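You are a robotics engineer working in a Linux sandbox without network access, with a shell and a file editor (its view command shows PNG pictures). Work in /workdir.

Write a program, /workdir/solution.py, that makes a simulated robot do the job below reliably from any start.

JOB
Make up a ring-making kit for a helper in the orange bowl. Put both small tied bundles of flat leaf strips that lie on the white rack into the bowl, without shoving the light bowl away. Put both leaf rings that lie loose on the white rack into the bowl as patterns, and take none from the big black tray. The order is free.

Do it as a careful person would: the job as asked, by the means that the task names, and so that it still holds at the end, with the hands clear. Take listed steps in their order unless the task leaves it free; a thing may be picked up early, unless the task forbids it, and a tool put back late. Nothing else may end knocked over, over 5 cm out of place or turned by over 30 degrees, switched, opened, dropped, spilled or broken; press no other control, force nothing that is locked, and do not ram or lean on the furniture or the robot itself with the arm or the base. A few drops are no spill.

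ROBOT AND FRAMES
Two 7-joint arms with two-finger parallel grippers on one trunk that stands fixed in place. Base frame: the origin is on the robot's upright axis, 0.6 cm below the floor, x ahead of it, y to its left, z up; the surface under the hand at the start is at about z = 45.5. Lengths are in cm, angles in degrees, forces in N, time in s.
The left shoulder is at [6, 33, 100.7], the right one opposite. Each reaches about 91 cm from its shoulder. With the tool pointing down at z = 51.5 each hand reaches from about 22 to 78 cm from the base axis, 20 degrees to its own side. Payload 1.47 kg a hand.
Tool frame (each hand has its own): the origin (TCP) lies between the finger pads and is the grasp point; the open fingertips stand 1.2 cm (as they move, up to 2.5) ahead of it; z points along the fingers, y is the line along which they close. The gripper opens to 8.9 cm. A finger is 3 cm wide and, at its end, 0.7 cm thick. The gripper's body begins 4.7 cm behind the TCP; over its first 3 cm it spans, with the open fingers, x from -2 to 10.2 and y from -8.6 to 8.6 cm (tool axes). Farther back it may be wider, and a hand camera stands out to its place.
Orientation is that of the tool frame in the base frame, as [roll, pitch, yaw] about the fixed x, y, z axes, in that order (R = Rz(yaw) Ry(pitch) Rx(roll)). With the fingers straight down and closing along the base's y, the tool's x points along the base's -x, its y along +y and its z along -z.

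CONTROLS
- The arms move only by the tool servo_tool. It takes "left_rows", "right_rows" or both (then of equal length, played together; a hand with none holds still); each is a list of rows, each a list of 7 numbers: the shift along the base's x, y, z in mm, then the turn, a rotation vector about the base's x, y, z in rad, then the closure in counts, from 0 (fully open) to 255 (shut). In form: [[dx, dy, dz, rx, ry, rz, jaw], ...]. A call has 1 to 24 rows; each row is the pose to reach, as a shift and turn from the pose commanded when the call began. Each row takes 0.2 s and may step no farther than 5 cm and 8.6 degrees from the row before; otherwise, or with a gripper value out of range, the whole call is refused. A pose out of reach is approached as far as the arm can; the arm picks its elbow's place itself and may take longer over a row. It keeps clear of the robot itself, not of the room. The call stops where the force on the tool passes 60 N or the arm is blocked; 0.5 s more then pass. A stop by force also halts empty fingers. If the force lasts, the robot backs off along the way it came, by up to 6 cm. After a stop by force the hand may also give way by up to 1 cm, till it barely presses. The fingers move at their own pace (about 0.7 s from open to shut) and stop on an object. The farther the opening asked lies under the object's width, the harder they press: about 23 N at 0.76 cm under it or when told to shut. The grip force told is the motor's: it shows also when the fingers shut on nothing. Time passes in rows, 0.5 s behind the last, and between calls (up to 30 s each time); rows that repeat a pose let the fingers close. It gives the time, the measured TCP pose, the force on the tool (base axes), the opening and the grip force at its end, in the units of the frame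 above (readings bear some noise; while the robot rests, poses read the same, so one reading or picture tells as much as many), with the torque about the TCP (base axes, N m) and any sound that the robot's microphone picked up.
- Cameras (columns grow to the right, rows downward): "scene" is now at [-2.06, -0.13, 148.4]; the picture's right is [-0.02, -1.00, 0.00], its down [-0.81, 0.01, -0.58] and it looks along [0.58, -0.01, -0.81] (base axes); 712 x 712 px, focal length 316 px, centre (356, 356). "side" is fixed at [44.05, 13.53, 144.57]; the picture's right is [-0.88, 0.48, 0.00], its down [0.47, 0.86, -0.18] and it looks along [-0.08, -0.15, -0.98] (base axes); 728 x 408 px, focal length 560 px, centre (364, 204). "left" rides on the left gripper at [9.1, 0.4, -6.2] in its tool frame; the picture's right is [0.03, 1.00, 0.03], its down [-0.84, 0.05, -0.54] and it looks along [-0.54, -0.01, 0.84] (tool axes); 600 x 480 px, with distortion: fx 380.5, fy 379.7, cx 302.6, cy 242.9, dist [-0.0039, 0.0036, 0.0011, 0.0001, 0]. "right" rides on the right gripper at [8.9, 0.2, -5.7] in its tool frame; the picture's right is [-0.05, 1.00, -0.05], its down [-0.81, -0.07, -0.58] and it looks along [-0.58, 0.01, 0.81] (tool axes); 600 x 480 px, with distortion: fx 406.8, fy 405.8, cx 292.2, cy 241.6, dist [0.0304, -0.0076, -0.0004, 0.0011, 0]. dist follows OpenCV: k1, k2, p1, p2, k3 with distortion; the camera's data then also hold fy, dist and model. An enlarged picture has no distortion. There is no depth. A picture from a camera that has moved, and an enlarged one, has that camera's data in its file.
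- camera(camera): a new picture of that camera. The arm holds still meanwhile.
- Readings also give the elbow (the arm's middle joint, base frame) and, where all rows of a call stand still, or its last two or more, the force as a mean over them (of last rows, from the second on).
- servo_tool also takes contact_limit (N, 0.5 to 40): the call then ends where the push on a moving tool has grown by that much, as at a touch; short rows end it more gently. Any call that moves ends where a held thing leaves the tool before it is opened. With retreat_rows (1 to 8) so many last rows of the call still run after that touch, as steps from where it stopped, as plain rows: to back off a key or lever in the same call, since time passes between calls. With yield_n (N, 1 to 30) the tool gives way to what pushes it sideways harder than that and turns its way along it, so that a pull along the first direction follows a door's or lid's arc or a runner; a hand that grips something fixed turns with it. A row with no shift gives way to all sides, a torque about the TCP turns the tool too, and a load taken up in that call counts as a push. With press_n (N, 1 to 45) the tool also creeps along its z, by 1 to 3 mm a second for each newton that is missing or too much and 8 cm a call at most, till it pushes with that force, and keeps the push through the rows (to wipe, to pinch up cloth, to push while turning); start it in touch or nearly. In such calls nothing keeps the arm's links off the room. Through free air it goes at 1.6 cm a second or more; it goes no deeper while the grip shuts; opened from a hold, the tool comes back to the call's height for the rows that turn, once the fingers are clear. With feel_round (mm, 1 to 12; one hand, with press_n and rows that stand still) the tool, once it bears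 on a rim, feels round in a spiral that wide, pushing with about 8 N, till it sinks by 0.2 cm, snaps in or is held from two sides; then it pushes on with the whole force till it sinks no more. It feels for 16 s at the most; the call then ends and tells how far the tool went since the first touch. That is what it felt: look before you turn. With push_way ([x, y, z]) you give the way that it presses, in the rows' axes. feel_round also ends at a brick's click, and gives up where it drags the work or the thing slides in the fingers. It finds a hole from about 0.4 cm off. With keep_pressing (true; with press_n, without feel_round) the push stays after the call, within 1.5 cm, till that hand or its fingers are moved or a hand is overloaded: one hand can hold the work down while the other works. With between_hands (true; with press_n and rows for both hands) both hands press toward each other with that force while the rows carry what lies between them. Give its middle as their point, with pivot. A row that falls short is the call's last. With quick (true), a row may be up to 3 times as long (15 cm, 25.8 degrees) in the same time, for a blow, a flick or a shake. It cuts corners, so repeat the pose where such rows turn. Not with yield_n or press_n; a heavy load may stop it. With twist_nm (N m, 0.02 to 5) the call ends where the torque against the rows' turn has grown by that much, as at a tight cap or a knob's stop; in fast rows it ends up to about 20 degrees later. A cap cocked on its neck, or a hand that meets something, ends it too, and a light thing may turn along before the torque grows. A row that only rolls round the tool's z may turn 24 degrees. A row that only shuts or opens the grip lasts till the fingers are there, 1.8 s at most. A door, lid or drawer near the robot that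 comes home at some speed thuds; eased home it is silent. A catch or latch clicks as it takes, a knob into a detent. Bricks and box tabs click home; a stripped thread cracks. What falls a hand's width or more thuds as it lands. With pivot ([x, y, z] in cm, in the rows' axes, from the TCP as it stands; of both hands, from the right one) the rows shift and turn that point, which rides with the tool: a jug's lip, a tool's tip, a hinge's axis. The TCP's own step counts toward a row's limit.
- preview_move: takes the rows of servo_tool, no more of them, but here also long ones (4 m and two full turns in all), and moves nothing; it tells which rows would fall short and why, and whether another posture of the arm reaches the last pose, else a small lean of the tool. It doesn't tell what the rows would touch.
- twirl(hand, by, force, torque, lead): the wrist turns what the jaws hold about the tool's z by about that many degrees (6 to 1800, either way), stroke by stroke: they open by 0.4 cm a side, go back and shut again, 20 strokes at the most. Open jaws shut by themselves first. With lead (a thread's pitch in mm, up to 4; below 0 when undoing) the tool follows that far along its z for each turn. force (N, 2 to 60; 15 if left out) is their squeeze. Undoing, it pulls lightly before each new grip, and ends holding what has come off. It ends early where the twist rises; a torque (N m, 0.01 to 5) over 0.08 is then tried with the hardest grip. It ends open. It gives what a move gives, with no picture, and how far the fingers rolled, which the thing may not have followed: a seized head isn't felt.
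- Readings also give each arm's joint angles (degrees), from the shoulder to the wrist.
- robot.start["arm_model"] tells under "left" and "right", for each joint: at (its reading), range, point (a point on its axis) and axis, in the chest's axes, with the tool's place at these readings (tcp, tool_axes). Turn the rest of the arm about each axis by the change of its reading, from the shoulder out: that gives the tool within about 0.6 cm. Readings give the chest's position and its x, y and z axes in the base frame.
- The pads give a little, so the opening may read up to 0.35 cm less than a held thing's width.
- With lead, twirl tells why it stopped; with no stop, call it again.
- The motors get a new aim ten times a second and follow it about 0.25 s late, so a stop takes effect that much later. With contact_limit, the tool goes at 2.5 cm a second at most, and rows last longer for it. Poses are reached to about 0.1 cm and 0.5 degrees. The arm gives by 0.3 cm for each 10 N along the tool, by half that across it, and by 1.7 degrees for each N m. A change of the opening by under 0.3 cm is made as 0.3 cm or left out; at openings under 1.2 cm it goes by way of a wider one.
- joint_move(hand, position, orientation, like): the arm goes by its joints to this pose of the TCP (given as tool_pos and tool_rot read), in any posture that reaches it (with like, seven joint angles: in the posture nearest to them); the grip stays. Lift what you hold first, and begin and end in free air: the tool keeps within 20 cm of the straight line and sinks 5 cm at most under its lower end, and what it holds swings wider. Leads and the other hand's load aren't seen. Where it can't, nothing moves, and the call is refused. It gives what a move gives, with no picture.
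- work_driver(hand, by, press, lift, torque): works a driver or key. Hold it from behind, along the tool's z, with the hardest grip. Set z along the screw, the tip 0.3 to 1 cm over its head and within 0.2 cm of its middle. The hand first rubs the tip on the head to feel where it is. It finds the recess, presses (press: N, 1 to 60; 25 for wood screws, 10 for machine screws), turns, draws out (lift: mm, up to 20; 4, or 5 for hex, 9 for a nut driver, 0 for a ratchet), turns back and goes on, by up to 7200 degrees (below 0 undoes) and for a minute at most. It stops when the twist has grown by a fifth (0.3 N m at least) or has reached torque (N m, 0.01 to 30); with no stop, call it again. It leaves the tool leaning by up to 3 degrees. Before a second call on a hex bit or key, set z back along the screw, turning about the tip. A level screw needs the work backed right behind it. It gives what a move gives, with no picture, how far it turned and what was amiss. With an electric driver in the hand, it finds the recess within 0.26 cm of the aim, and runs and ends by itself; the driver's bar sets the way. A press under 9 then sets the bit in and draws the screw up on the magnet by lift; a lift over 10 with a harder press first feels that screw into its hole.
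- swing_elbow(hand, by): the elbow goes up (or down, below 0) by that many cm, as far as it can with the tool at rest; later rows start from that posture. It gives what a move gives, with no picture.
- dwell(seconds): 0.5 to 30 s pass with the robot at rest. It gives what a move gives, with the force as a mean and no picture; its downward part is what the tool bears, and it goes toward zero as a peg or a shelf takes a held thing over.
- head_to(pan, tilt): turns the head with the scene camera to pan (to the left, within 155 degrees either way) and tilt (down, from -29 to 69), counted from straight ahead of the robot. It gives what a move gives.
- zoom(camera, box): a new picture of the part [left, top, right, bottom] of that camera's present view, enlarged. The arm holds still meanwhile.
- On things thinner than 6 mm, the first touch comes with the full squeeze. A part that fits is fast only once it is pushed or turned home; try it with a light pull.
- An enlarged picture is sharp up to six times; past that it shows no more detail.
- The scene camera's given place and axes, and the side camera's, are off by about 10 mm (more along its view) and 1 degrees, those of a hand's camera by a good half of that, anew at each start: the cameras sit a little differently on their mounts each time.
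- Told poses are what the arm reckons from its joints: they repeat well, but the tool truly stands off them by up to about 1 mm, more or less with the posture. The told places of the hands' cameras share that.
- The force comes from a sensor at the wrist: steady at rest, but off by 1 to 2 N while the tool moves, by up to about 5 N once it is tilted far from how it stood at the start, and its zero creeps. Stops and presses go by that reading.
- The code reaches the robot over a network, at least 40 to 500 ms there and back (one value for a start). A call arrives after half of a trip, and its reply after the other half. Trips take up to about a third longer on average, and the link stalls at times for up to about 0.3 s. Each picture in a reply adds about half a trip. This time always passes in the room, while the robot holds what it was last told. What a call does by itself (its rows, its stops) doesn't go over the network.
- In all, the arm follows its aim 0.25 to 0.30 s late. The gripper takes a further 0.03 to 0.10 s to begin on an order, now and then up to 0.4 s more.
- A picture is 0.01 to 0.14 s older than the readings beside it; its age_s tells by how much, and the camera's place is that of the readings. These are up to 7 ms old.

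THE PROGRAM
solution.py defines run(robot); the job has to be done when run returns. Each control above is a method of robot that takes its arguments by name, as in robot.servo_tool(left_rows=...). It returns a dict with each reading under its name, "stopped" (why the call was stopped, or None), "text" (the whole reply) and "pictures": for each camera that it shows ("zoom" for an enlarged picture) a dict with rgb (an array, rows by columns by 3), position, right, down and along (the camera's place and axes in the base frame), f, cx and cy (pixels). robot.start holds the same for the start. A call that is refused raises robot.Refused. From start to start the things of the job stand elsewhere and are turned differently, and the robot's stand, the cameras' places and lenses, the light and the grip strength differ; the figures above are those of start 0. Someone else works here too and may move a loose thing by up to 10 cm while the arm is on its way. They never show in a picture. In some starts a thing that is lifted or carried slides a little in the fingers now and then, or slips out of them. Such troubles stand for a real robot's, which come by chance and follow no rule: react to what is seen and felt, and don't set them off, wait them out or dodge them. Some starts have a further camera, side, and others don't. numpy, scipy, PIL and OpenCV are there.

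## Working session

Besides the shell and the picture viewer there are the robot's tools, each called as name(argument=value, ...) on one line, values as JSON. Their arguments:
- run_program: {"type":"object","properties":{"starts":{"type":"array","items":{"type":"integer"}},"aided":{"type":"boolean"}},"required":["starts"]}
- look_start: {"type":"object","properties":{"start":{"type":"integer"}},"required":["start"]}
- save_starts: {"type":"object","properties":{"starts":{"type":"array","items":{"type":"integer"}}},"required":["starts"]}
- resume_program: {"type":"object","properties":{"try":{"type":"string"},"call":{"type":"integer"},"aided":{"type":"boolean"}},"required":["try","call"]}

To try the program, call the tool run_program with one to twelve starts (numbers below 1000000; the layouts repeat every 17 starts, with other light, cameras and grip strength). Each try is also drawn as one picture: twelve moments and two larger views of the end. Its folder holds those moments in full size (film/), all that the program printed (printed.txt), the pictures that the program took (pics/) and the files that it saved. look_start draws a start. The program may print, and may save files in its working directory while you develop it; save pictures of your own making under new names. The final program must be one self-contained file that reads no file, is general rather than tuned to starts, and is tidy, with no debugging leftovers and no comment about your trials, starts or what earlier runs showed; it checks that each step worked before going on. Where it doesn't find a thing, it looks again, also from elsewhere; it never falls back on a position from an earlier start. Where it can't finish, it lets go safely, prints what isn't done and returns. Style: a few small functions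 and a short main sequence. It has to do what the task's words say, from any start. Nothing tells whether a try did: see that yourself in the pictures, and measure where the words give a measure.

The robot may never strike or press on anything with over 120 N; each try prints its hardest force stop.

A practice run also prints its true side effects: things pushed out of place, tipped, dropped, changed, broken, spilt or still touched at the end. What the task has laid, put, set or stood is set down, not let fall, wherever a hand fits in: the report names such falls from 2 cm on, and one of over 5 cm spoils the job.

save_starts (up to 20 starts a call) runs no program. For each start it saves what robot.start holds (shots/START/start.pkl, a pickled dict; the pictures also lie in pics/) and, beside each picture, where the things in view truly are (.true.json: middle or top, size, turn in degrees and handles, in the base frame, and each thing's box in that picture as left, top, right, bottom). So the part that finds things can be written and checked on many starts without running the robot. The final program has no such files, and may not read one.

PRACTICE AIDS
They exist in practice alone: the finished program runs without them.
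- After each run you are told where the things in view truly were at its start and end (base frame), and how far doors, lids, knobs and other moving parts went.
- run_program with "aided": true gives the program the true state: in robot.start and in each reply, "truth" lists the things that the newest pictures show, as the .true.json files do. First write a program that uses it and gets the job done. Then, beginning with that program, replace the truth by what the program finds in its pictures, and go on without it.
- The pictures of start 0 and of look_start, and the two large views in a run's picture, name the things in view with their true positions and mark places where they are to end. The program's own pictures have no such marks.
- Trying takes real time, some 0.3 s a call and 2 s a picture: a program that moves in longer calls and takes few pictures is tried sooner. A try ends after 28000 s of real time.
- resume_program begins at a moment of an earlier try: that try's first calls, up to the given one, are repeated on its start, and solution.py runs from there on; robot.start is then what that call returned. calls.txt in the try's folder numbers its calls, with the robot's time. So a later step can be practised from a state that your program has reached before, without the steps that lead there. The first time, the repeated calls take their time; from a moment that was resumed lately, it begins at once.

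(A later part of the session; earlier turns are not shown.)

```bash
cd /workdir; sed -n 330,760p dev/main.py
```

```text
    return np.where(mean(halved(view.valid)) > 0.99, heights, np.nan)


def point_cloud(views, floor):
    """Surface points, and for each the number of views that agree on it and its greenness."""
    maps = [stereo_heights(v, sorted(views, key=lambda o: np.linalg.norm(o.eye - v.eye))[1:6], floor) for v in views]
    points = np.concatenate([v.on_level(np.argwhere(np.isfinite(m))[:, ::-1] * 2 + 0.5, m[np.isfinite(m)])
                             for v, m in zip(views, maps)])
    greenness = np.concatenate([v.greenness[::2, ::2][np.isfinite(m)] for v, m in zip(views, maps)])
    votes = sum(abs(ndimage.map_coordinates(m, v.project(points).T[::-1] / 2 - 0.25, order=0) - points[:, 2]) < 0.45
                for v, m in zip(views, maps))
    return points[votes >= 2], votes[votes >= 2], greenness[votes >= 2]


def fit_tray(points, floor, rim, heading):
    """Refine the tray's near rim: the longest level line of points near the rough one.
    Gives a point on its outer top edge and the heading across it."""
    near = points[(abs((points - rim) @ unit(heading)) < 7) & (abs(points[:, 2] - floor - 8.5) < 3.5)] - rim
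    best = (0, None, None)
    for angle in heading + np.arange(-10, 10.1, 0.5):
        cells = np.c_[near @ unit(angle), near[:, 2] + rim[2] - floor, near @ unit(angle + 90)]
        counts, (across, high, _) = np.histogramdd(cells, (np.arange(-7, 7, 0.25), np.arange(5, 12, 0.25), np.arange(-40, 40, 1.5)))
        length = np.minimum(ndimage.uniform_filter(counts, (3, 3, 1)), 0.5).sum(2)
        i, j = np.unravel_index(np.argmax(length), length.shape)
        if length[i, j] > best[0]:
            best = (length[i, j], angle, cells[(abs(cells[:, 0] - across[i]) < 1.5) & (abs(cells[:, 1] - high[j] - 0.12) < 0.5)])
    length, angle, cells = best
    if length < 5:
        raise Trouble("the tray's rim is not in the pictures")
    edge = rim + unit(angle) * (np.median(cells[:, 0]) - 0.9)
    return np.r_[edge[:2], floor + np.median(cells[:, 1])], angle


class Site:
    """The workplace as measured: the rack's height, the bowl, the tray's rim, the room round them, the things."""
    CELL, REACH, TALL = 0.5, 60, 19.0

    def __init__(self, views, bowl, rim, heading):
        self.bowl, self.rim, self.heading, self.things = fit_bowl(views, bowl), rim, heading, []
        if self.bowl is None:
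            raise Trouble("the bowl is not in the hand's pictures")
        self.measure(views)
        self.update(views)

    @property
    def back(self):
        return back_of(self.bowl, self.heading)

    def measure(self, views):
        self.floor = rack_height(views, self.rim - 12 * unit(self.heading) + 10 * self.back, self.bowl)
        points, votes, greenness = point_cloud(views, self.floor)
        self.rim, self.heading = fit_tray(points[(votes >= 3) & (greenness < 0.04)], self.floor, self.rim, self.heading)
        self.centre = np.r_[(self.rim - 15 * unit(self.heading) + 15 * self.back)[:2], self.floor]
        self.grid = level_grid(self.centre, self.REACH, self.CELL)
        self.room = self.CELL * ndimage.distance_transform_edt(~self.map_tall(points, votes))

    def map_tall(self, points, votes):
        """Where the crate, the plants and the wall stand; what wasn't seen to be low counts as tall."""
        low, high = np.zeros((2, *self.grid.shape[:2]), bool)
        at_bowl = self.from_bowl(points) < self.bowl.radius + 2
        raised = points[:, 2] > np.where(at_bowl, self.bowl.top[2] + 1.5, self.floor + 4.2)
        for thing in self.things:
            raised &= thing.distance(points) > 2
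        low[self.cells(points[~raised & (votes >= 3)])] = high[self.cells(points[raised])] = True
        known = (((self.grid - self.bowl.top) @ self.back < -self.bowl.radius) | (self.past_rim(self.grid) > -2)
                 | self.over_bowl(self.grid))
        patches, count = ndimage.label(ndimage.binary_dilation(high) & ~known)
        support = np.bincount(patches[self.cells(points[raised & (votes >= 3)])], minlength=count + 1)
        dbg("support", np.sort(support[1:])[::-1][:14]) #DBG
        unseen = ~(ndimage.binary_closing(low, iterations=2) | known | (self.past_rim(self.grid) > -12))
        tall = ndimage.binary_opening(unseen, iterations=5) | (support[patches] >= 110) & (patches > 0)
        return ndimage.binary_closing(np.pad(tall, 6, "edge"), iterations=6)[6:-6, 6:-6] & ~known

    def follow_bowl(self, views):
        """Find the bowl anew, with what it holds; False if the views show too little of it."""
        bowl = fit_bowl(views, self.bowl, known_size=True)
        dbg("bowl now", bowl and bowl.top.round(2)) #DBG
        if bowl:
            for thing in self.things:
                thing.centre = thing.centre + (bowl.top - self.bowl.top) * self.over_bowl(thing.centre)
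            for view in views:
                view.discount_bowl(bowl)
            self.bowl = bowl
        return bowl is not None

    def update(self, views):
        """Find all things anew. Those that were put into the bowl and are hidden there still count."""
        if not self.follow_bowl(views):
            raise Trouble("the bowl is no longer in sight")
        known, self.things = {kind: self.in_bowl(kind) for kind in SIZES}, []
        found = find_things(views, self)
        for kind in SIZES:
            seen = [thing for thing in found if thing.kind == kind]
            inside = [thing for thing in seen if self.contains(thing)]
            if len(inside) <= len(known[kind]):
                seen = known[kind] + [thing for thing in seen if thing not in inside]
            self.things += seen[:WANTED]

    def contains(self, thing):
        """Whether a thing lies in the bowl, rather than beside it or across its rim."""
        return (self.from_bowl(thing.centre) < self.bowl.radius - thing.size[0] / 4
                and thing.points()[:, 2].min() < self.bowl.top[2] - 0.9)

    def in_bowl(self, kind):
        return [thing for thing in self.things if thing.kind == kind and self.contains(thing)]

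    def missing(self):
        return [kind for kind in SIZES for _ in range(WANTED - len(self.in_bowl(kind)))]

    def without(self, thing):
        site = copy.copy(self)
        site.things = [other for other in self.things if other is not thing]
        return site

    def cells(self, points):
        index = np.rint((points[..., :2] - self.grid[0, 0, :2]) / self.CELL).astype(int)
        return tuple(np.moveaxis(np.clip(index, 0, len(self.grid) - 1), -1, 0))

    def past_rim(self, points):
        return (points - self.rim) @ unit(self.heading)

    def from_bowl(self, points):
        return np.linalg.norm((points - self.bowl.top)[..., :2], axis=-1)

    def over_bowl(self, points):
        return self.from_bowl(points) < self.bowl.radius

    def bowl_inside(self, points):
        return self.floor + (self.bowl.top[2] - self.floor) * np.interp(self.from_bowl(points) / self.bowl.radius, *BOWL_PROFILE)

    def in_sight(self, view, point):
        """Whether a point lies in a view with neither the tray nor the bowl's wall before it."""
        def at_height(z):
            return point + (view.eye - point) * (z - point[2]) / (view.eye[2] - point[2])

        return (sample(view.valid, view.project(point[None, None]))[0, 0] > 0.5
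                and self.past_rim(at_height(self.rim[2])) < -0.2
                and self.over_bowl(at_height(self.bowl.top[2])) == self.over_bowl(point))

    def clearance(self, poses, shape):
        """For each pose, how near points that ride with the tool come to anything."""
        points = poses[:, None, :3] + shape @ tool_axes(poses).transpose(0, 2, 1)
        past, z = self.past_rim(points), points[..., 2]
        return np.min([np.maximum(-past, z - self.rim[2] - np.clip(0.35 * past, 0, 4.5)),
                       np.maximum(self.from_bowl(points) - self.bowl.radius, z - self.bowl_inside(points)),
                       np.maximum(self.room[self.cells(points)], z - self.floor - self.TALL) - 0.5,
                       np.linalg.norm(points[..., :2], axis=-1) - TRUNK_RADIUS,
                       *(thing.distance(points) + 0.6 for thing in self.things)], axis=(0, 2))


# ---------------------------------------------------------------- rings and bundles

@dataclass(eq=False)
class Thing:
    kind: str
    centre: np.ndarray
    angles: np.ndarray  # heading, roll and pitch; a ring on its side has a roll of 90
    size: np.ndarray
    score: float = 0.0

    def points(self):
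        return self.centre + (SHAPES[self.kind] * self.size / 2) @ turn(self.angles).T

    def distance(self, points):
        local = (points - self.centre) @ turn(self.angles)
        if self.kind == "ring":
            local[..., 0] = np.hypot(local[..., 0], local[..., 1])
        return np.max(abs(local) - self.size / 2, -1)

    def top_under(self, points):
        """The height of its upper face under some points; 0 beside it."""
        normal = turn(self.angles * [1, 0, 1])[:, 2]
        middle = points - np.outer((points - self.centre) @ normal / normal[2], UP)
        return (middle[:, 2] + self.size[2] / 2) * (self.distance(middle) < 0.3)

    def resting(self, site, others=()):
        """The thing let down on the rack, or on the bowl and what is in it."""
        points, ground = self.points(), site.floor
        if site.over_bowl(self.centre):
            ground = np.max([site.bowl_inside(points), *(other.top_under(points) for other in others)], 0)
        return replace(self, centre=self.centre + UP * np.max(ground - points[:, 2]))


def likeness(views, site, thing):
    """How well a thing's silhouette, which lies just within its bounds, matches the leaf colour; 1 at best."""
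    points, total, weight = replace(thing, size=0.95 * thing.size).points(), 0, 0
    neighbours = [other.points() for other in site.things if other.distance(points).min() < 4]
    for view in views:
        pixels = view.project(points)
        zoom = 9 * np.linalg.norm(thing.centre - view.eye) / view.lens[0, 0]
        shift = 10 - zoom * pixels.min(0)
        outline = zoom * pixels + shift
        leaf, seen = cv2.split(cv2.warpAffine(view.layers, np.c_[zoom * np.eye(2), shift],
                                              np.minimum(outline.max(0) + 11, 400).astype(int)))
        shape = filled(outline, leaf.shape)
        window = cv2.blur(shape.astype(np.float32), (17, 17)) > 0.03
        for other in neighbours:
            window &= shape >= filled(zoom * view.project(other) + shift, leaf.shape)
        if thing.kind == "ring" and not site.over_bowl(thing.centre):
            shape -= cv2.erode(filled(outline[::2], leaf.shape) & filled(outline[1::2], leaf.shape), None)
        used = window & (seen > 0.99)
        if used.sum() > 200:
            spread = np.cov(cv2.GaussianBlur(shape.astype(np.float32), (0, 0), 1.1)[used], leaf[used])
            share = used.sum() / window.sum()
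            total += share * spread[0, 1] / np.sqrt((spread[0, 0] + 1e-3) * (spread[1, 1] + 1e-4))
            weight += share
    return total / max(weight, 0.5 * min(len(views), 3))


def tie_clarity(views, bundle):
    """How clearly a string crosses the middle of a bundle's upper face; 1 at best."""
    top = bundle.centre + bundle.size / 2 * UP
    face = blend(views, [v.greenness for v in views], level_grid(top, 3, 0.05, bundle.angles[0])[:, 44:77:4])
    dip = ndimage.maximum_filter(ndimage.grey_closing(face, (21, 1)) - face, (7, 1))
    return min(ndimage.gaussian_filter1d(np.median(dip, 1), 3)[20:-20].max() / 0.055, 1)


def settle(views, site, thing, freely=False):
    """Shift and turn a thing till it fits the views. Freely, a ring can also grow and a bundle rise and slope."""
    def changed(step):
        x, y, spin, rise, slope = np.r_[step, 0, 0][:5]
        size = thing.size
        if thing.kind == "ring":
            size = size * np.clip(1 + rise / 8, 0.93, 1.17)
            rise = (size[2] - thing.size[2]) / 2
        return replace(thing, centre=thing.centre + [x, y, rise], size=size,
                       angles=thing.angles + np.array([spin, 0, slope]) * 100 / size[0])

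    free = 3 if not freely else 4 if thing.kind == "ring" else 5
    fit = minimize(lambda step: -likeness(views, site, changed(step)), np.zeros(free), method="Nelder-Mead",
                   options={"initial_simplex": 0.2 * free * (np.eye(free + 1, free) - 0.2),
                            "xatol": 0.05, "fatol": 0.003, "maxfev": 10 * free ** 2})
    return replace(changed(fit.x), score=-fit.fun)


def refind(view, site, thing, freely=False):
    """A thing as one close view shows it. A bundle needs its string in the middle, if that is in the picture."""
    seen = settle([view], site, thing, freely)
    if thing.kind == "bundle" and view.project(thing.centre + thing.size / 2 * UP)[1] < 0.92 * len(view.rgb):
        seen.score *= tie_clarity([view], seen)
    return seen


def stances(kind, size):
    """A thing in all its headings, for each way that it can lie, and how much doubt that way deserves."""
    def turned(roll, step):
        return [Thing(kind, np.zeros(3), np.array([heading, roll, 0.0]), size) for heading in range(0, 180, step)]

    return [(turned(0, 180), 0), (turned(90, 30), 0.08)] if kind == "ring" else [(turned(0, 6), 0)]


def rough_places(views, site, shapes):
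    """Where on the open rack and in the bowl the footprint of one of the shapes matches the leaf colour."""
    cell, model = 0.25, shapes[0]
    grid = level_grid(site.centre + 0.6 * model.size * UP, 42, cell)
    grid[site.over_bowl(grid), 2] = replace(model, centre=site.bowl.top).resting(site).centre[2]
    leaf = blend(views, [view.layers[..., 0] for view in views], grid) * (site.past_rim(grid) < 2)
    open_rack = (site.past_rim(grid) < 0.5) & (site.room[site.cells(grid)] > 0)
    scores = []
    for shape in shapes:
        beyond = shape.distance(level_grid(np.zeros(3), model.size[0] / 2 + 2, cell))
        wall = (beyond < 0.2) & ((beyond > -0.5) | (len(shapes) > 1))
        air = ~wall & (beyond < 1.5) & (abs(beyond) > 0.9)
        scores.append(cv2.filter2D(leaf, -1, wall / wall.sum() - air / air.sum()) * open_rack)
    best, which = np.max(scores, 0), np.argmax(scores, 0)
    peaks = map(tuple, np.argwhere((best == ndimage.maximum_filter(best, 13)) & (best > 0.02)))
    return [replace(shapes[which[at]], centre=grid[at]).resting(site)
            for at in sorted(peaks, key=lambda at: -best[at])[:12 if model.kind == "ring" else 4]]


def fits(views, site, guess):
    """The things that a rough guess may be: a ring of some size, or a tied bundle that lies flat or propped up."""
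    if guess.kind == "ring":
        for spin in (0, 90) if guess.angles[1] else (0,):  # on its side, a ring looks much the same crosswise
            yield settle(views, site, replace(guess, angles=guess.angles + [spin, 0, 0]), freely=True)
        return
    for propped in (False, True):
        guess = settle(views, site, replace(guess, centre=guess.centre + propped * UP), freely=propped)
        guess.score = guess.score * tie_clarity(views, guess) - 0.05 * propped
        yield guess
        if guess.score > 0.75:
            return


def find_things(views, site):
    """The bundles and rings on the open rack and in the bowl, the surest of each kind first."""
    def apart(thing):
        return all(other.distance(thing.centre) > 0.8 for other in found)

    found = []
    for kind in ("bundle", "ring"):
        fitted = []
        for shapes, doubt in stances(kind, SIZES[kind] * site.bowl.radius / 10):
            for guess in filter(apart, rough_places(views, site, shapes)):
                clear = [view for view in views if site.in_sight(view, guess.centre)]
                if len(clear) >= 2:
                    fitted += [replace(thing, score=thing.score - doubt) for thing in fits(clear, site, guess)]
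        for thing in sorted(fitted, key=lambda t: -t.score):
            if thing.score > 0.56 and apart(thing):
                found.append(thing)
            elif thing.score > 0.45 and apart(thing): dbg("   (weak", thing.kind, thing.centre.round(1), thing.angles.round(), round(thing.score, 2), ")") #DBG
    return found


# ---------------------------------------------------------------- the arms

def hand_shape(opening):
    """Points on the outside of the fingers, the gripper's body and its camera, in the tool frame."""
    def chain(*points):
        return np.concatenate([np.linspace(a, b, 5) for a, b in zip(points, points[1:])])

    lead, half = tip_lead(opening), opening / 2
    knuckle = np.array([0.8, 5.6 + 0.36 * opening, -3.8 - 0.38 * opening])
    side = chain((1.5, half, lead), (1.5, half + 0.7, lead), (1.5, half + 1.3, lead - 2), (1.5, half + 1.3, lead - 4.3),
                 knuckle, knuckle - 3 * UP, (3.8, 4.4, -15), (5, 5, -26))
    camera = chain((-5.7, 1.7, -8.5), (-2.4, 1.7, -4.7), (11, 1.7, -4.7), (11, 1.7, -10.5))
    half_hand = np.concatenate([side, side * [0, 1, 1], side * [-1, 1, 1], camera])
    return np.concatenate([half_hand, half_hand * [1, -1, 1]])


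def backed_off(poses, distance):
    return poses - np.asarray(distance)[..., None] * (tool_axes(poses)[..., 2] @ np.eye(3, 6))


def raised(pose, z):
    return backed_off(pose, (pose[2] - z) / tool_axes(pose)[2, 2])


def steps(stops, length):
    """Poses in short steps along some stops, without the first."""
    legs = []
    for a, b in zip(stops, stops[1:]):
        count = max(np.linalg.norm(b[:3] - a[:3]) / length, np.linalg.norm(b[3:] - a[3:]) / 6.5, 1)
        legs.append(np.linspace(a, b, int(np.ceil(count)) + 1)[1:])
    return np.concatenate(legs)


class Arm:
    def __init__(self, robot, side):
        self.robot, self.side, self.reading = robot, side, robot.start
        self.sign = 1 if side == "left" else -1
        self.shoulder = np.array([6.0, 33.0 * self.sign, 100.7])
        self.asked_opening, self.mount, self.white = FULL_OPENING, None, None
        self.tried = []  # the poses chosen since a thing last got into the bowl

    def read(self, name):
        return self.reading[f"{self.side}_{name}"]

    @property
    def pose(self):
        axes = Rotation.from_euler("xyz", self.read("tool_rot"), degrees=True).as_matrix()
        return np.r_[self.read("tool_pos"), angles_of(axes * [1, -1, -1])]

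    def holds(self):
        """Whether the fingers bear on a thing. A ring's push is faint and unsteady, so they feel a few times."""
        for _ in range(3):
            if self.read("grip_force") > 0.35:
                return self.read("opening") > 1.5
            self.reading = self.robot.dwell(seconds=0.5)
        return False

    def twist(self, poses):
        return self.sign * wrap(bearing(poses[..., :3] - self.shoulder) - poses[..., 3])

    def strain(self, poses):
        """0 for an easy pose, 1 and more where the arm is stretched or cramped, or its wrist bent or twisted far."""
        along = tool_axes(poses)[..., 2]
        wrist = poses[..., :3] - 24.7 * along
        span = wrist - self.shoulder
        axial, radial = np.sum(span * along, -1), np.linalg.norm(np.cross(span, along), axis=-1) - 7.6
        excess = [(np.hypot(axial, radial) - 59) / 3, (33 - np.linalg.norm(wrist[..., :2], axis=-1)) / 5,
                  (50 - np.degrees(np.arctan2(radial, axial))) / 30,
                  (abs(self.twist(poses) - 60) - 50) / 80, (abs(self.twist(poses)) - 150) / 15]
        return np.sum(np.maximum(excess, 0) ** 2, 0)

    def unwound(self, stops):
        """The present pose and the stops, with headings that don't wind the wrist past its end."""
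        stops = np.array([self.pose, *stops])
        stops[:, 3] = bearing(stops[:, :3] - self.shoulder) - self.sign * self.twist(stops)
        return stops

    def rows(self, poses):
        turns = Rotation.from_matrix(tool_axes(poses) @ tool_axes(self.pose).T).as_rotvec()
        jaw = np.clip(255 * (1 - self.asked_opening / FULL_OPENING), 0, 255)
        return {f"{self.side}_rows": np.c_[10 * (poses - self.pose)[:, :3], turns, np.full(len(poses), jaw)].tolist()}

    def can_go(self, stops):
        path = steps(self.unwound(stops), 4)
        text = self.robot.preview_move(**self.rows(path[::-(len(path) // 24 + 1)][::-1]))["text"]
        dbg("preview", text[:200]) #DBG
        return "would fall short" not in text

    def go(self, *stops, opening=None, step=4.5, **limits):
        """Move along the stops; raises Trouble where the move is cut short."""
        if opening is not None:
            self.asked_opening = opening
        path = steps(self.unwound(stops), step)
        for first in range(0, len(path), 24):
            self.reading = self.robot.servo_tool(**self.rows(path[first:first + 24]), **limits)
            dbg_move(self, path[first:first + 24][-1]) #DBG
            if self.reading["stopped"]:
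                raise Trouble(self.reading["stopped"])
        if np.any(abs(wrap(self.pose - path[-1])) > [1.2, 1.2, 1.2, 8, 8, 8]):
            raise FellShort(f"the {self.side} arm fell short of its goal")

    def set_fingers(self, opening):
        self.go(self.pose, self.pose, opening=opening)

    def squeeze(self, opening):
        """Close the fingers, in short steps at the end so as not to strike a soft thing."""
        for short in (0.64, 0.32, 0):
            for _ in range(3):  # an unsteady first touch can halt the fingers
                with contextlib.suppress(Trouble):
                    self.set_fingers(opening + short)
                    break

    def withdraw(self, z):
        """Draw the hand back along its fingers, as far as it can toward height z."""
        if self.pose[2] < z:
            with contextlib.suppress(FellShort):
                self.go(raised(self.pose, z), step=2.5)

    def let_go(self, floor):
        """Lower whatever is held till it touches, open the fingers and draw back."""
        if self.holds():
            with contextlib.suppress(Trouble):
                self.go(np.r_[self.pose[:2], floor + 3, self.pose[3:]], contact_limit=3)
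            self.set_fingers(self.read("opening") + 1.2)
        self.withdraw(floor + 24)

    def swing_to(self, pose):
```

```bash
cd /workdir; sed -n 760,1195p dev/main.py
```

```text
    def swing_to(self, pose):
        """Go by the joints to a pose high over the rack, into an easy posture."""
        orientation = Rotation.from_matrix(tool_axes(pose)).as_euler("xyz", degrees=True)
        try:
            self.reading = self.robot.joint_move(hand=self.side, position=pose[:3].tolist(),
                                                 orientation=orientation.tolist(), like=EASY_POSTURE)
            dbg("  swing"); dbg_move(self, pose) #DBG
        except self.robot.Refused:
            dbg("  swing refused") #DBG
            self.go(np.r_[self.pose[:2], pose[2], self.pose[3:]], pose)

    def park(self):
        """Go aside and up, out of the head camera's view."""
        self.swing_to(np.array([42, 45 * self.sign, 85, -100 * self.sign, 0, 0.0]))

    def picture(self):
        self.reading = self.robot.dwell(seconds=0.8)  # lets the arm come to rest
        view = View(self.robot.camera(camera=self.side)["pictures"][self.side])
        view.mask_fingers(self.pose, self.read("opening"))
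        if self.mount is not None:
            view.remount(self.mount)
            view.classify(self.white)
        return view

    def look(self, eye, target, twist):
        """Take a picture of a target from a place, with about that twist of the wrist."""
        headings = bearing(eye - self.shoulder) - self.sign * np.arange(twist, 20, -5)
        along = (target - eye) / np.linalg.norm(target - eye) @ turn(np.outer(headings, [1, 0, 0]))
        poses = np.c_[np.tile(eye, (len(headings), 1)), headings, np.degrees(np.arctan2(along[:, 1], -along[:, 2])),
                      CAMERA_AIM + np.degrees(np.arcsin(along[:, 0]))]
        poses[:, :3] -= tool_axes(poses) @ CAMERA_ON_TOOL
        pose = poses[np.argmin(self.strain(poses) + 0.2 * np.arange(len(poses)))]
        with contextlib.suppress(Trouble):
            self.go(pose, opening=FULL_OPENING)
        forearm, wrist = self.read("joint angles")[4:6]
        if forearm < -40 or wrist < -10 or np.linalg.norm(self.pose[:3] - pose[:3]) > 3:
            self.swing_to(pose)
        return self.picture()

    def survey(self, outlooks):
        """Take pictures from several places; the first time, calibrate the camera on them."""
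        views = [self.look(*outlook) for outlook in outlooks]
        if self.mount is None:
            self.mount, self.white = mount_error(views), np.median([view.white() for view in views], 0)
            for view in views:
                view.remount(self.mount)
                view.classify(self.white)
        return views


# ---------------------------------------------------------------- planning

def route(arm, site, goal, shape):
    """The stops of the lowest way over the rack on which the hand and its load stay clear."""
    start, end = arm.unwound([goal])
    depth = np.r_[((end - start)[:3] @ site.back) * site.back, (end - start)[3:] / 2]
    enough = min(1, site.clearance(np.array([start, end]), shape).min()) - 0.1
    for rise, via in itertools.product((0, 1.5, 3, 5, 9, 14), ((start + end) / 2, end - depth, start + depth)):
        stops = np.array([start, via, end])
        stops[:, 2] = np.maximum(stops[:, 2], min(start[2], end[2]) + rise)
        if site.clearance(steps(stops, 1.5), shape).min() > enough:
            return [*stops, end]
    raise OutOfReach(f"the {arm.side} hand's way is barred")


def best_way(arm, site, poses, costs, hovers, shape):
    """The index of the cheapest pose that the arm can get to, and the stops up to the place over it.
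    Poses like those that were tried in vain cost more."""
    def like(pose):
        return 3 * np.all(abs(wrap(poses - pose)) < [3, 3, 3, 25, 8, 8], axis=1)

    costs = costs + arm.strain(poses) + arm.strain(hovers) / 2 + sum(map(like, arm.tried))
    for _ in range(12):
        best = np.argmin(costs)
        if not costs[best] < HOPELESS:
            break
        dbg("plan", poses[best].round(1), "cost", costs[best].round(2), "strain", arm.strain(poses[best]).round(2), "twist", arm.twist(poses[best]).round()) #DBG
        with contextlib.suppress(OutOfReach):
            stops = route(arm, site, hovers[best], shape)
            if arm.can_go([*stops, poses[best]]):
                arm.tried.append(poses[best])
                return best, stops
        costs += like(poses[best])
        costs[best] = np.inf
    raise OutOfReach("no clear way for this hand")


def crowding(clearance):
    return np.where(clearance < 0.45, np.inf, 4 * np.maximum(1.4 - clearance, 0) ** 2)


def grips(thing, holds):
    """For some holds (tool angles and a shift along the thing), the poses that straddle it
    with the fingertips just off what it rests on, and the openings for them."""
    poses = np.c_[thing.centre + holds[:, 3:] * turn(thing.angles)[:, 0], holds[:, :3]]
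    axes = tool_axes(poses)
    openings = np.ptp(axes[..., 1] @ thing.points().T, axis=1) + 1.25
    lowest = 2.4 * axes[:, 2, 2] - 1.5 * abs(axes[:, 2, 0]) - (openings / 2 + 0.7) * abs(axes[:, 2, 1])
    wanted = (0.9 if thing.kind == "ring" else 0.5) - thing.size[2] / 2
    return backed_off(poses, (lowest - wanted) / axes[:, 2, 2]), openings


def plan_grip(arm, site, thing):
    """The hold, opening and way for taking a thing firmly and without touching its neighbours."""
    spins = (0, 180) if thing.kind == "bundle" else (90, 270) if thing.angles[1] else np.arange(0, 360, 15)
    shifts = np.linspace(-4, 4, 7) if thing.kind == "bundle" else [0]
    holds = lattice(thing.angles[0] + spins, np.arange(-12, 13, 3), np.arange(-30, 43, 6), shifts)
    holds = holds[abs(holds[:, 1]) * (abs(holds[:, 2]) / 10 + abs(holds[:, 3])) < 25]  # rolled pads let a thing pivot
    poses, openings = grips(thing, holds)
    costs = abs(holds[:, 1] / 9.5) ** 3 + (holds[:, 2] / 22) ** 2 + (holds[:, 3] / 3.5) ** 2
    for i in np.flatnonzero(arm.strain(poses) < HOPELESS):
        way = backed_off(poses[i], [0, 2, 4, HOVER])
        costs[i] += crowding(min(site.clearance(way, hand_shape(openings[i])).min(),
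                                 site.clearance(way[2:], Load(thing, poses[i]).shape()).min()))
    best, stops = best_way(arm, site, poses, costs, backed_off(poses, 2 * HOVER), hand_shape(FULL_OPENING))
    dbg("grip clearance", site.clearance(backed_off(poses[best], [0, 2, 4, HOVER]), hand_shape(openings[best])).round(2), "opening", openings[best].round(2), "shift", holds[best, 3].round(1)) #DBG
    return holds[best], openings[best], stops


def plan_drag(arm, site, thing):
    """For a thing that is hemmed in: the pose of the shut fingers on it, the way there, and the shift to more room."""
    shifts = np.array([length * unit(way) for length, way in lattice((2, 3.5, 5), np.arange(0, 360, 15))])
    outline = (thing.points() - thing.centre) * [1, -1, -1]
    room = np.array([site.clearance(np.linspace(thing.centre, thing.centre + shift, 6) @ np.eye(3, 6), outline)
                     for shift in shifts])
    gains = np.where(room.min(1) > room[:, 0] - 0.1, room[:, -1] - room[:, 0] + np.minimum(shifts @ site.back, 0), 0)
    if room[0, 0] > 3.5 or gains.max() < 0.5:
        raise OutOfReach("there is no more room nearby")
    shift = shifts[np.argmax(gains)]
    over = thing.centre + (thing.size[2] / 2 + tip_lead(0) + 0.3) * UP
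    ways = lattice(np.arange(0, 360, 15), (0, 0.7, 1.4))
    poses = np.c_[over + ways[:, 1:] * shift / np.linalg.norm(shift), ways[:, :1] * [1, 0, 0]]
    costs = 2 * ways[:, 1] + crowding(np.minimum(*(site.clearance(poses + np.r_[step, 0, 0, 0], hand_shape(0))
                                                   for step in (0 * shift, shift))))
    best, stops = best_way(arm, site, poses, costs, backed_off(poses, 2 * HOVER), hand_shape(FULL_OPENING))
    dbg("drag", shift.round(1), "room", room[np.argmax(gains)].round(1), "offset", ways[best]) #DBG
    return poses[best], stops, shift


def ring_slots(site, ring, toward):
    """Places with their costs: best on the bowl's bottom, to either side of a heading from its middle."""
    for share, side in lattice((0.8, 1.15, 1.7), np.arange(-180, 180, 12)):
        centre = site.bowl.top + share * ring.size[0] * unit(toward + side)
        slot = replace(ring, centre=centre).resting(site, site.things)
        for spin in range(0, 360, 15):
            yield replace(slot, angles=ring.angles + [spin, 0, 0]), abs(abs(side) - 48) / 25


def bundle_slots(site, bundle, toward):
    """Places with their costs: beside the bowl's middle, one end at the foot of the wall
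    and the other, best toward a heading, over the rings and on the rim."""
    length, width, height = bundle.size
    for turned, side, gap in lattice(np.arange(-180, 180, 5), (-1, 1), np.arange(1, 3, 0.2)):
        foot, rim = np.sqrt(np.maximum((np.array([0.77, 0.96]) * site.bowl.radius) ** 2 - (gap + width) ** 2, 1))
        slope, heading = np.arctan(0.565 * (site.bowl.top[2] - site.floor) / (foot + rim)), toward + turned
        ahead = (length * np.cos(slope) - height * np.sin(slope)) / 2 - foot
        slot = replace(bundle, centre=site.bowl.top + ahead * unit(heading) + side * (gap + width / 2) * unit(heading + 90),
                       angles=np.array([heading, 0, np.degrees(slope)])).resting(site, site.things)
        for angles in (slot.angles, slot.angles * [1, 1, -1] + [180, 0, 0]):
            yield replace(slot, angles=angles), gap + abs(turned) / 90 + np.linalg.norm(slot.centre - bundle.centre) / 20


@dataclass
class Load:
    """A thing in the fingers, by how it lay and the pose in which it was taken."""
    thing: Thing
    pose: np.ndarray

    def carried_to(self, pose):
        spin = turn(pose[3:]) @ turn(self.pose[3:]).T
        return replace(self.thing, centre=pose[:3] + spin @ (self.thing.centre - self.pose[:3]),
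                       angles=angles_of(spin @ turn(self.thing.angles)))

    def on_tool(self, scale=1):
        """Its points in the tool frame."""
        return (replace(self.thing, size=self.thing.size * scale).points() - self.pose[:3]) @ tool_axes(self.pose)

    def shape(self):
        return np.concatenate([hand_shape(self.thing.size[1]), self.on_tool()])

    def poses_for(self, slots, slack):
        """The poses that bring it just over the slots. With slack, the tool stands up by so many degrees."""
        angles = angles_of(turn([slot.angles for slot in slots]) @ turn(self.thing.angles).T @ turn(self.pose[3:]))
        eased = np.clip(angles, np.negative(slack), slack)
        poses = np.c_[[slot.centre for slot in slots], angles - eased]
        poses[:, :3] -= tool_axes(poses) @ ((self.thing.centre - self.pose[:3]) @ tool_axes(self.pose))
        length, width, _ = self.thing.size
        poses[:, 2] += 0.15 + length / 40 + width / 2 * np.radians(np.linalg.norm(eased, axis=1))
        return poses


def carrying_lift(site, thing):
    """How far a thing has to rise to pass over the bowl's rim."""
    return max(site.bowl.top[2] + 2.5 - thing.points()[:, 2].min(), 1)


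def plan_release(arm, site, load):
    """The pose in the bowl for what the hand holds, the way there, and the thing as it will lie."""
    toward = bearing(site.bowl.top - arm.shoulder) - 100 * arm.sign
    slots_for, slack = (ring_slots, (0, 10, 14)) if load.thing.kind == "ring" else (bundle_slots, (0, 18, 0))
    slots, costs = zip(*slots_for(site, load.thing, toward))
    poses, slots = np.r_[load.poses_for(slots, 0), load.poses_for(slots, slack)], 2 * slots
    heights = np.array([slot.centre[2] for slot in slots])
    costs = (np.r_[costs, np.add(costs, 0.6)] + 3 * (heights - heights.min()) + (poses[:, 5] / 45) ** 2
             + abs(arm.twist(poses) - arm.twist(arm.pose)) / 150
             + crowding(site.clearance(poses, hand_shape(load.thing.size[1] + 0.7))))
    hovers = poses + np.outer([carrying_lift(site, slot) for slot in slots], [0, 0, 1, 0, 0, 0])
    best, stops = best_way(arm, site, poses, costs, hovers, load.shape())
    dbg("release", (slots[best].centre - site.bowl.top).round(2), slots[best].angles.round(), "toward", toward.round(), "clear", site.clearance(poses[best:best+1], hand_shape(load.thing.size[1] + 0.7)).round(2)) #DBG
    return poses[best], stops, slots[best]


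# ---------------------------------------------------------------- the job

def close_look(arm, site, thing):
    """The thing as the hand sees it on its way down."""
    view, bowl = arm.picture(), site.bowl
    site.follow_bowl([view])
    seen = refind(view, site.without(thing), thing)
    dbg_thing("close look", seen) #DBG
    if seen.score < 0.4 or max(np.linalg.norm([seen.centre - thing.centre, site.bowl.top - bowl.top], axis=1)) > 1.2:
        raise Trouble(f"the {thing.kind} or the bowl is no longer where it was")
    return seen


def pick(arm, site, thing):
    """Close the fingers on a thing, checking on the way down that it still lies there."""
    hold, opening, stops = plan_grip(arm, site.without(thing), thing)
    arm.go(*stops, opening=opening)
    for distance in (HOVER, HOVER / 2, 0):
        seen = close_look(arm, site, thing)
        arm.go(backed_off(grips(seen, hold[None])[0][0], distance), contact_limit=4)
    for share in GRIPS[thing.kind]:
        arm.squeeze(share * thing.size[1])
        if arm.holds() and arm.read("opening") < opening - 0.5 and arm.read("grip_force") < HARDEST_GRIP[thing.kind]:
            break
        arm.set_fingers(opening)
    else:
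        raise Trouble(f"the fingers got no proper hold of the {thing.kind}")
    if thing.kind == "bundle" and arm.read("opening") < seen.size[1:].mean():
        seen = replace(seen, size=seen.size[[0, 2, 1]]).resting(site)  # it lies on its narrow side
    site.things.remove(thing)
    return Load(seen, arm.pose)


def draw_clear(arm, site, thing):
    """Slide a thing into the open with the shut fingertips, so that the next try can take it."""
    pose, stops, shift = plan_drag(arm, site.without(thing), thing)
    arm.go(*stops, opening=FULL_OPENING)
    close_look(arm, site, thing)
    arm.set_fingers(0)
    arm.go(pose, contact_limit=4)
    arm.go(*6 * [pose], press_n=SLIDING_PUSH[thing.kind])
    arm.go(arm.pose + np.r_[shift, 0, 0, 0], step=0.5, press_n=SLIDING_PUSH[thing.kind])
    raise Trouble(f"the {thing.kind} had to be drawn into the open")


def take_next(arm, site):
    """Pick up the next thing: the rings from far to near, since they go under the bundles,
    then the bundles from near to far, which makes room beside the tray."""
    loose = sorted((thing for thing in site.things if not site.contains(thing)),
                   key=lambda thing: site.from_bowl(thing.centre) * (-1 if thing.kind == "ring" else 1))
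    if not loose:
        raise Trouble(f"no further {site.missing()[0]} shows on the rack")
    for kind, action, thing in itertools.product(SIZES, (pick, draw_clear), loose):
        with contextlib.suppress(OutOfReach):
            if thing.kind == kind:
                return action(arm, site, thing)
    raise OutOfReach(f"the {arm.side} hand has no clear way to what is left")


def in_hand(arm, site, load, view):
    """Whether the load is felt in the fingers or, since a ring may be too soft for that, seen there."""
    view.discount_bowl(site.bowl)
    wall = arm.pose[:3] + load.on_tool([0.95, 0.95, 0.5]) @ tool_axes(arm.pose).T
    leaf, seen = sample(view.layers, view.project(wall[None]))[0].T
    dbg("   in hand", round(float(seen @ (leaf > 0.03) / max(seen.sum(), 1)), 2)) #DBG
    return arm.holds() or (load.thing.kind == "ring" and seen @ (leaf > 0.03) > 0.75 * seen.sum())


def check_hold(arm, site, load, view):
    """Make sure that the load is still in the fingers, and that a bundle lies in them as planned."""
    if not in_hand(arm, site, load, view):
        raise Trouble(f"the {load.thing.kind} has left the fingers")
    if load.thing.kind == "bundle":
        expected = load.carried_to(arm.pose)
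        seen = refind(view, site, expected, freely=True)
        dbg("   hold", round(seen.score, 2), (seen.centre - expected.centre).round(1), (seen.angles - expected.angles).round()) #DBG
        shift, swing = np.linalg.norm([seen.centre - expected.centre, seen.angles - expected.angles], axis=1)
        if seen.score < 0.4 or shift > 2.2 or swing > 15:
            raise Trouble("the bundle has shifted in the fingers")


def carry(arm, site, load):
    """Bring the load over its place in the bowl, as the bowl stands on arrival."""
    arm.go(raised(arm.pose, arm.pose[2] + carrying_lift(site, load.thing)), step=1.5)
    check_hold(arm, site, load, arm.picture())
    dbg_truth(arm, "lifted") #DBG
    for _ in range(4):
        pose, stops, slot = plan_release(arm, site, load)
        arm.go(*stops, step=3)
        bowl, views = site.bowl, []
        for rise in (0, 16):
            arm.withdraw(arm.pose[2] + rise)
            views.append(arm.picture())
            if site.follow_bowl(views):
                break
        else:
            raise Trouble("the bowl is not under the hand")
        dbg_truth(arm, "over bowl") #DBG
        check_hold(arm, site, load, views[-1])
        shift = site.bowl.top - bowl.top
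        if np.linalg.norm(shift) < 1:
            arm.go(stops[-1] + np.r_[shift, 0, 0, 0], step=3)
            return pose + np.r_[shift, 0, 0, 0], replace(slot, centre=slot.centre + shift)
    raise Trouble("the bowl does not stay in its place")


def set_down(arm, pose, width):
    """Lower the load to a pose, or till it touches just over it, let go and draw the hand out."""
    try:
        arm.go(pose, contact_limit=3)
    except Trouble:
        if np.linalg.norm(arm.pose[:3] - pose[:3]) > 2:
            raise
    dbg_look(arm, "lowered") #DBG
    arm.set_fingers(max(width, arm.read("opening")) + 0.7)
    arm.go(backed_off(arm.pose, 4), step=1)
    arm.withdraw(pose[2] + 12)


def check_bowl(arm, site, laid):
    """See from two sides that a thing lies in the bowl, and note how it and its like have settled."""
    views = [arm.look(site.bowl.top + 32 * UP + shift * site.back, site.bowl.top - 3 * UP, 100) for shift in (-8, 8)]
    site.follow_bowl(views)
    site.things.append(laid)
    for thing in [laid, *site.without(laid).in_bowl(laid.kind)]:
        site.things.remove(thing)
        seen = settle(views, site, thing, freely=thing.kind == "bundle")
        dbg_thing("in bowl", seen) #DBG
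        if seen.score < 0.4 or not site.contains(seen):
            raise Trouble(f"a {thing.kind} does not show in the bowl where it was laid")
        site.things.append(seen)


def transfer(arm, site):
    """Move one thing into the bowl; if that fails with the thing in hand, put it back."""
    load = take_next(arm, site)
    try:
        pose, laid = carry(arm, site, load)
        set_down(arm, pose, laid.size[1])
    except Trouble:
        arm.withdraw(site.floor + 15)
        if in_hand(arm, site, load, arm.picture()):
            arm.go(*route(arm, site, backed_off(load.pose, HOVER), load.shape()), step=3)
            set_down(arm, load.pose, load.thing.size[1])
        raise
    check_bowl(arm, site, laid)
    arm.tried.clear()


def outlooks(bowl, heading, attempt):
    """The camera's places and aims for a survey of the rack between the bowl and the tray; each attempt has its own."""
    ways, foot = np.array([back_of(bowl, heading), unit(heading)]), bowl.top - 0.65 * bowl.radius * UP
    over = foot + SURVEY_HEIGHT * UP + 3 * unit(137 * attempt) * (attempt > 0)
    return [(over + eye @ ways, foot + aim @ ways, twist) for eye, aim, twist in SURVEY]


def find_workplace(robot, arms):
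    """Spot the bowl and the tray with the head camera, then survey the rack with the nearer hand, which goes first."""
    for attempt, pan in enumerate((None, 0, 35, -35, 70, -70)):
        for arm in arms:
            arm.park()
        if pan is not None:
            robot.head_to(pan=pan, tilt=60)
        view = View(robot.camera(camera="scene")["pictures"]["scene"])
        view.classify(view.white())
        bowl = spot_bowl(view, 49)
        if bowl:
            rim, heading = spot_tray(view, bowl)
            survey = outlooks(bowl, heading, attempt)
            arms.sort(key=lambda arm: max(np.linalg.norm(aim - arm.shoulder) for _, aim, _ in survey[-2:]))
            with contextlib.suppress(Trouble):
                return Site(arms[0].survey(survey), bowl, rim, heading)
    raise Trouble("the orange bowl and the black tray are not in sight")


def look_again(arms, site, survey, stuck):
    """Free the hand and find the things anew. If it was stuck, change hands if possible and measure the room anew too."""
    arms[0].let_go(site.floor)
    if stuck and np.linalg.norm(site.bowl.top - arms[1].shoulder) < 86:
        arms[0].park()
        arms.reverse()
    views = arms[0].survey(survey)
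    if stuck:
        site.measure(views)
    site.update(views)
    dbg_site(site, arms[0]) #DBG


def fill_bowl(arms, site):
    """Move the things one by one, and look again after any trouble."""
    bowl, setbacks, pending = site.bowl, [], None
    dbg_site(site, arms[0]) #DBG
    while site.missing():
        try:
            if pending:
                look_again(arms, site, outlooks(bowl, site.heading, len(setbacks)), isinstance(pending, OutOfReach))
            else:
                transfer(arms[0], site)
            pending = None
        except Trouble as trouble:
            setbacks.append(site.missing())
            if setbacks.count(setbacks[-1]) > PATIENCE:
                raise
            print("Looking again:", trouble)
            pending = trouble


def run(robot):
    robot = dbg_start(robot) #DBG
    arms, site = [Arm(robot, "left"), Arm(robot, "right")], None
    try:
        site = find_workplace(robot, arms)
        fill_bowl(arms, site)
    except (Trouble, robot.Refused) as trouble:
        print("Stopping:", trouble)
        with contextlib.suppress(Trouble, robot.Refused):
            if site:
                arms[0].let_go(site.floor)
    missing = site.missing() if site else WANTED * list(SIZES)
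    print(f"Not in the bowl: {', '.join(missing)}." if missing else "Both rings and both bundles are in the bowl.")
```

```bash
cd /workdir; ls runs | tail -40; d=$(ls -d runs/049*113*); echo $d; ls $d; cat $d/printed.txt; cat $d/calls.txt | sed -n 40,110p | cut -c1-200
```

```text
037_start108
037_start110
037_start19
037_start26
037_start41
037_start42
037_start43
038_start41
039_start106
040_start41
043_start41
044_start44
044_start45
044_start46
044_start47
044_start48
044_start49
045_start48
048_start47
048_start49
049_start112
049_start113
049_start114
049_start115
049_start116
049_start117
051_start114
052_start114
053_start114
054_start114
055_start5
055_start8
056_start114
056_start5
056_start8
057_start114
058_start108
058_start113
058_start114
058_start19
runs/049_start113
calls.txt
film
film.png
pics
printed.txt
solution.py
Looking again: stopped in row 9 (right hand): the held thing left the tool; the commanded pose is now the measured one
Looking again: no further ring shows on the rack
Looking again: no further ring shows on the rack
Looking again: no further ring shows on the rack
Looking again: no further ring shows on the rack
Looking again: no further ring shows on the rack
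Looking again: no further ring shows on the rack
Stopping: no further ring shows on the rack
Not in the bowl: ring.
40 82.8 s camera
41 86.5 s servo_tool
42 88.1 s dwell
43 88.5 s camera
44 90.9 s servo_tool
45 92.6 s dwell
46 92.9 s camera
47 95.5 s servo_tool
48 97.0 s servo_tool
49 98.3 s servo_tool
50 99.8 s servo_tool
51 101.9 s servo_tool
52 103.5 s dwell
53 103.9 s camera
54 105.0 s preview_move
55 110.1 s servo_tool
56 111.8 s dwell
57 112.1 s camera
58 113.5 s servo_tool
59 117.2 s servo_tool
60 118.7 s servo_tool
61 120.4 s servo_tool
62 122.1 s servo_tool
63 125.4 s servo_tool
64 127.0 s dwell
65 127.4 s camera
66 129.8 s servo_tool
67 131.5 s dwell
68 131.9 s camera
69 134.9 s preview_move
70 138.8 s servo_tool
71 140.5 s dwell
72 140.8 s camera
73 144.6 s servo_tool
74 146.2 s dwell
75 146.6 s camera
76 149.0 s servo_tool
77 150.6 s dwell
78 151.0 s camera
79 153.4 s servo_tool
80 154.9 s servo_tool
81 156.2 s servo_tool
82 157.5 s servo_tool
83 159.6 s servo_tool
84 161.3 s dwell
85 161.6 s camera
86 162.7 s preview_move
87 165.4 s servo_tool
88 166.7 s servo_tool
89 168.3 s dwell
90 168.7 s camera
91 170.3 s dwell
92 171.6 s dwell
93 173.0 s dwell
94 174.4 s dwell
95 175.7 s dwell
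96 177.1 s dwell
97 178.8 s servo_tool
98 182.5 s servo_tool
99 184.1 s dwell
100 184.5 s camera
101 187.0 s servo_tool
102 188.7 s dwell
103 189.0 s camera
104 190.9 s servo_tool
105 192.6 s dwell
106 192.9 s camera
107 195.7 s servo_tool
108 197.4 s dwell
109 197.7 s camera
110 200.0 s servo_tool
```

View /workdir/runs/049_start113/film.png

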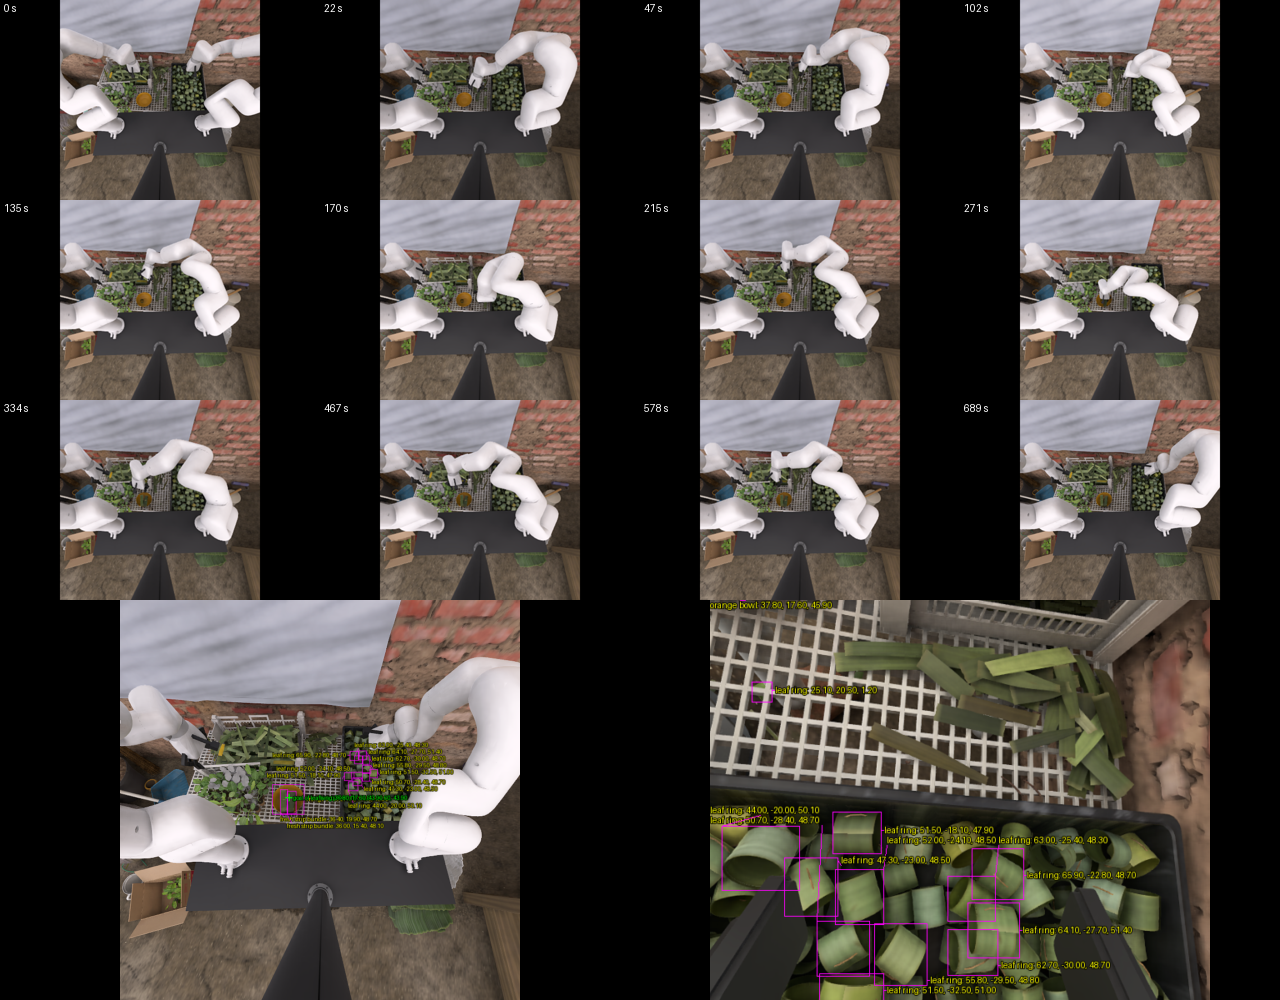

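```bash
cd /workdir; ls runs/049_start113/pics | head -60; cat dev/strip.py; cat dev/build.py; cat dev/exp_shuttle.py
```

```text
000_left.json
000_left.png
000_right.json
000_right.png
000_scene.json
000_scene.png
000_side.json
000_side.png
003_scene.json
003_scene.png
007_right.json
007_right.png
010_right.json
010_right.png
014_right.json
014_right.png
018_right.json
018_right.png
022_right.json
022_right.png
026_right.json
026_right.png
030_right.json
030_right.png
033_right.json
033_right.png
037_right.json
037_right.png
041_right.json
041_right.png
044_right.json
044_right.png
050_right.json
050_right.png
054_right.json
054_right.png
057_right.json
057_right.png
066_right.json
066_right.png
071_right.json
071_right.png
081_right.json
081_right.png
084_right.json
084_right.png
089_right.json
089_right.png
093_right.json
093_right.png
096_right.json
096_right.png
104_right.json
104_right.png
110_right.json
110_right.png
122_right.json
122_right.png
125_right.json
125_right.png
"""montage of the program's pictures by call number: strip.py out run:call,call ..."""
import sys,glob,numpy as np
from PIL import Image, ImageDraw
rows=[]
for a in sys.argv[2:]:
    run,calls=a.split(':')
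    cams=[int(l.split()[0]) for l in open(f'/workdir/runs/{run}/calls.txt') if 'camera' in l]
    pics=[p for p in sorted(glob.glob(f'/workdir/runs/{run}/pics/*.png')) if not p.split('/')[-1].startswith('000')]
    assert len(cams)==len(pics),(len(cams),len(pics))
    row=[]
    for c in calls.split(','):
        im=Image.open(pics[cams.index(int(c))]).convert('RGB').resize((350,280)); ImageDraw.Draw(im).text((3,3),run[-3:]+' #'+c,fill='red'); row.append(np.array(im))
    rows.append(np.hstack(row))
w=max(r.shape[1] for r in rows)
Image.fromarray(np.vstack([np.pad(r,((0,0),(0,w-r.shape[1]),(0,0))) for r in rows])).save(sys.argv[1])
import sys
s=open('/workdir/dev/main.py').read()
mode=sys.argv[1]
if mode=='final':
    s=''.join(l for l in s.splitlines(True) if '#DBG' not in l)
else:
    s+=open('/workdir/dev/dbg.py').read()+'\nLOOKS = %s\n'%(mode=='looks')
    if len(sys.argv)>2: s+=open(sys.argv[2]).read()
open('/workdir/solution.py','w').write(s)
compile(s,'solution.py','exec')
print(len(s.splitlines()),'lines')


# TEST only: carry things to and fro
def run(robot):
    robot = dbg_start(robot)
    arms = [Arm(robot, "left"), Arm(robot, "right")]
    site = find_workplace(robot, arms); arm, bowl = arms[0], site.bowl
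    def rel(kind):
        t = robot.camera(camera=arm.side)["truth"]
        u = min((u for u in t if u["name"] == ("leaf ring" if kind == "ring" else "fresh strip bundle")), key=lambda u: np.linalg.norm(u["centre"] - arm.pose[:3]), default=None)
        return "%.1f" % ((u["centre"] - arm.pose[:3]) @ tool_axes(arm.pose))[2] if u else "?"
    for kind, share, step, moves in PLAN:
        GRIPS[kind] = (share, share - 0.03)
        s = [kind, share, step]
        try:
            thing = min((t for t in site.things if t.kind == kind and not site.contains(t)), key=lambda t: site.from_bowl(t.centre) + t.angles[1], default=None)
            if thing is None: continue
            load = pick(arm, site, thing)
            s += ["side" * bool(thing.angles[1]), "%.2f/%.1f" % (arm.read("opening"), arm.read("grip_force"))]
            up = raised(arm.pose, arm.pose[2] + carrying_lift(site, load.thing))
            try: arm.go(up, step=1.5)
            except Trouble: s += ["L"]; arm.go(up, step=1.5)
            s += [rel(kind)]
            far = up + np.r_[16 * site.back, 0, 0, 0] if kind == "ring" else up + np.r_[10 * site.back + 6 * unit(site.heading) + 10 * UP, 0, 0, 0]
            for k in range(moves):
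                try: arm.go([far, up][k % 2], step=step)
                except Trouble as t:
                    s += ["L%d" % k]
                    if not in_hand(arm, site, load, arm.picture()):
                        s += ["LOST j", arm.read("joint angles")[4:6]]; raise
                if k % 8 == 7: s += ["%s(%.1f)" % (rel(kind), arm.read("grip_force"))]
            arm.go(up); set_down(arm, load.pose, load.thing.size[1]); site.things.append(load.thing)
        except Trouble as t:
            s += [str(t)[:16]]
            with contextlib.suppress(Trouble): look_again(arms, site, outlooks(bowl, site.heading, 1), False)
        _b.print(*s)

PLAN = 2 * [("ring", 0.91, 3, 16), ("ring", 0.91, 1.5, 16), ("ring", 0.875, 3, 16)] + [("bundle", 0.5, 3, 24)]
```

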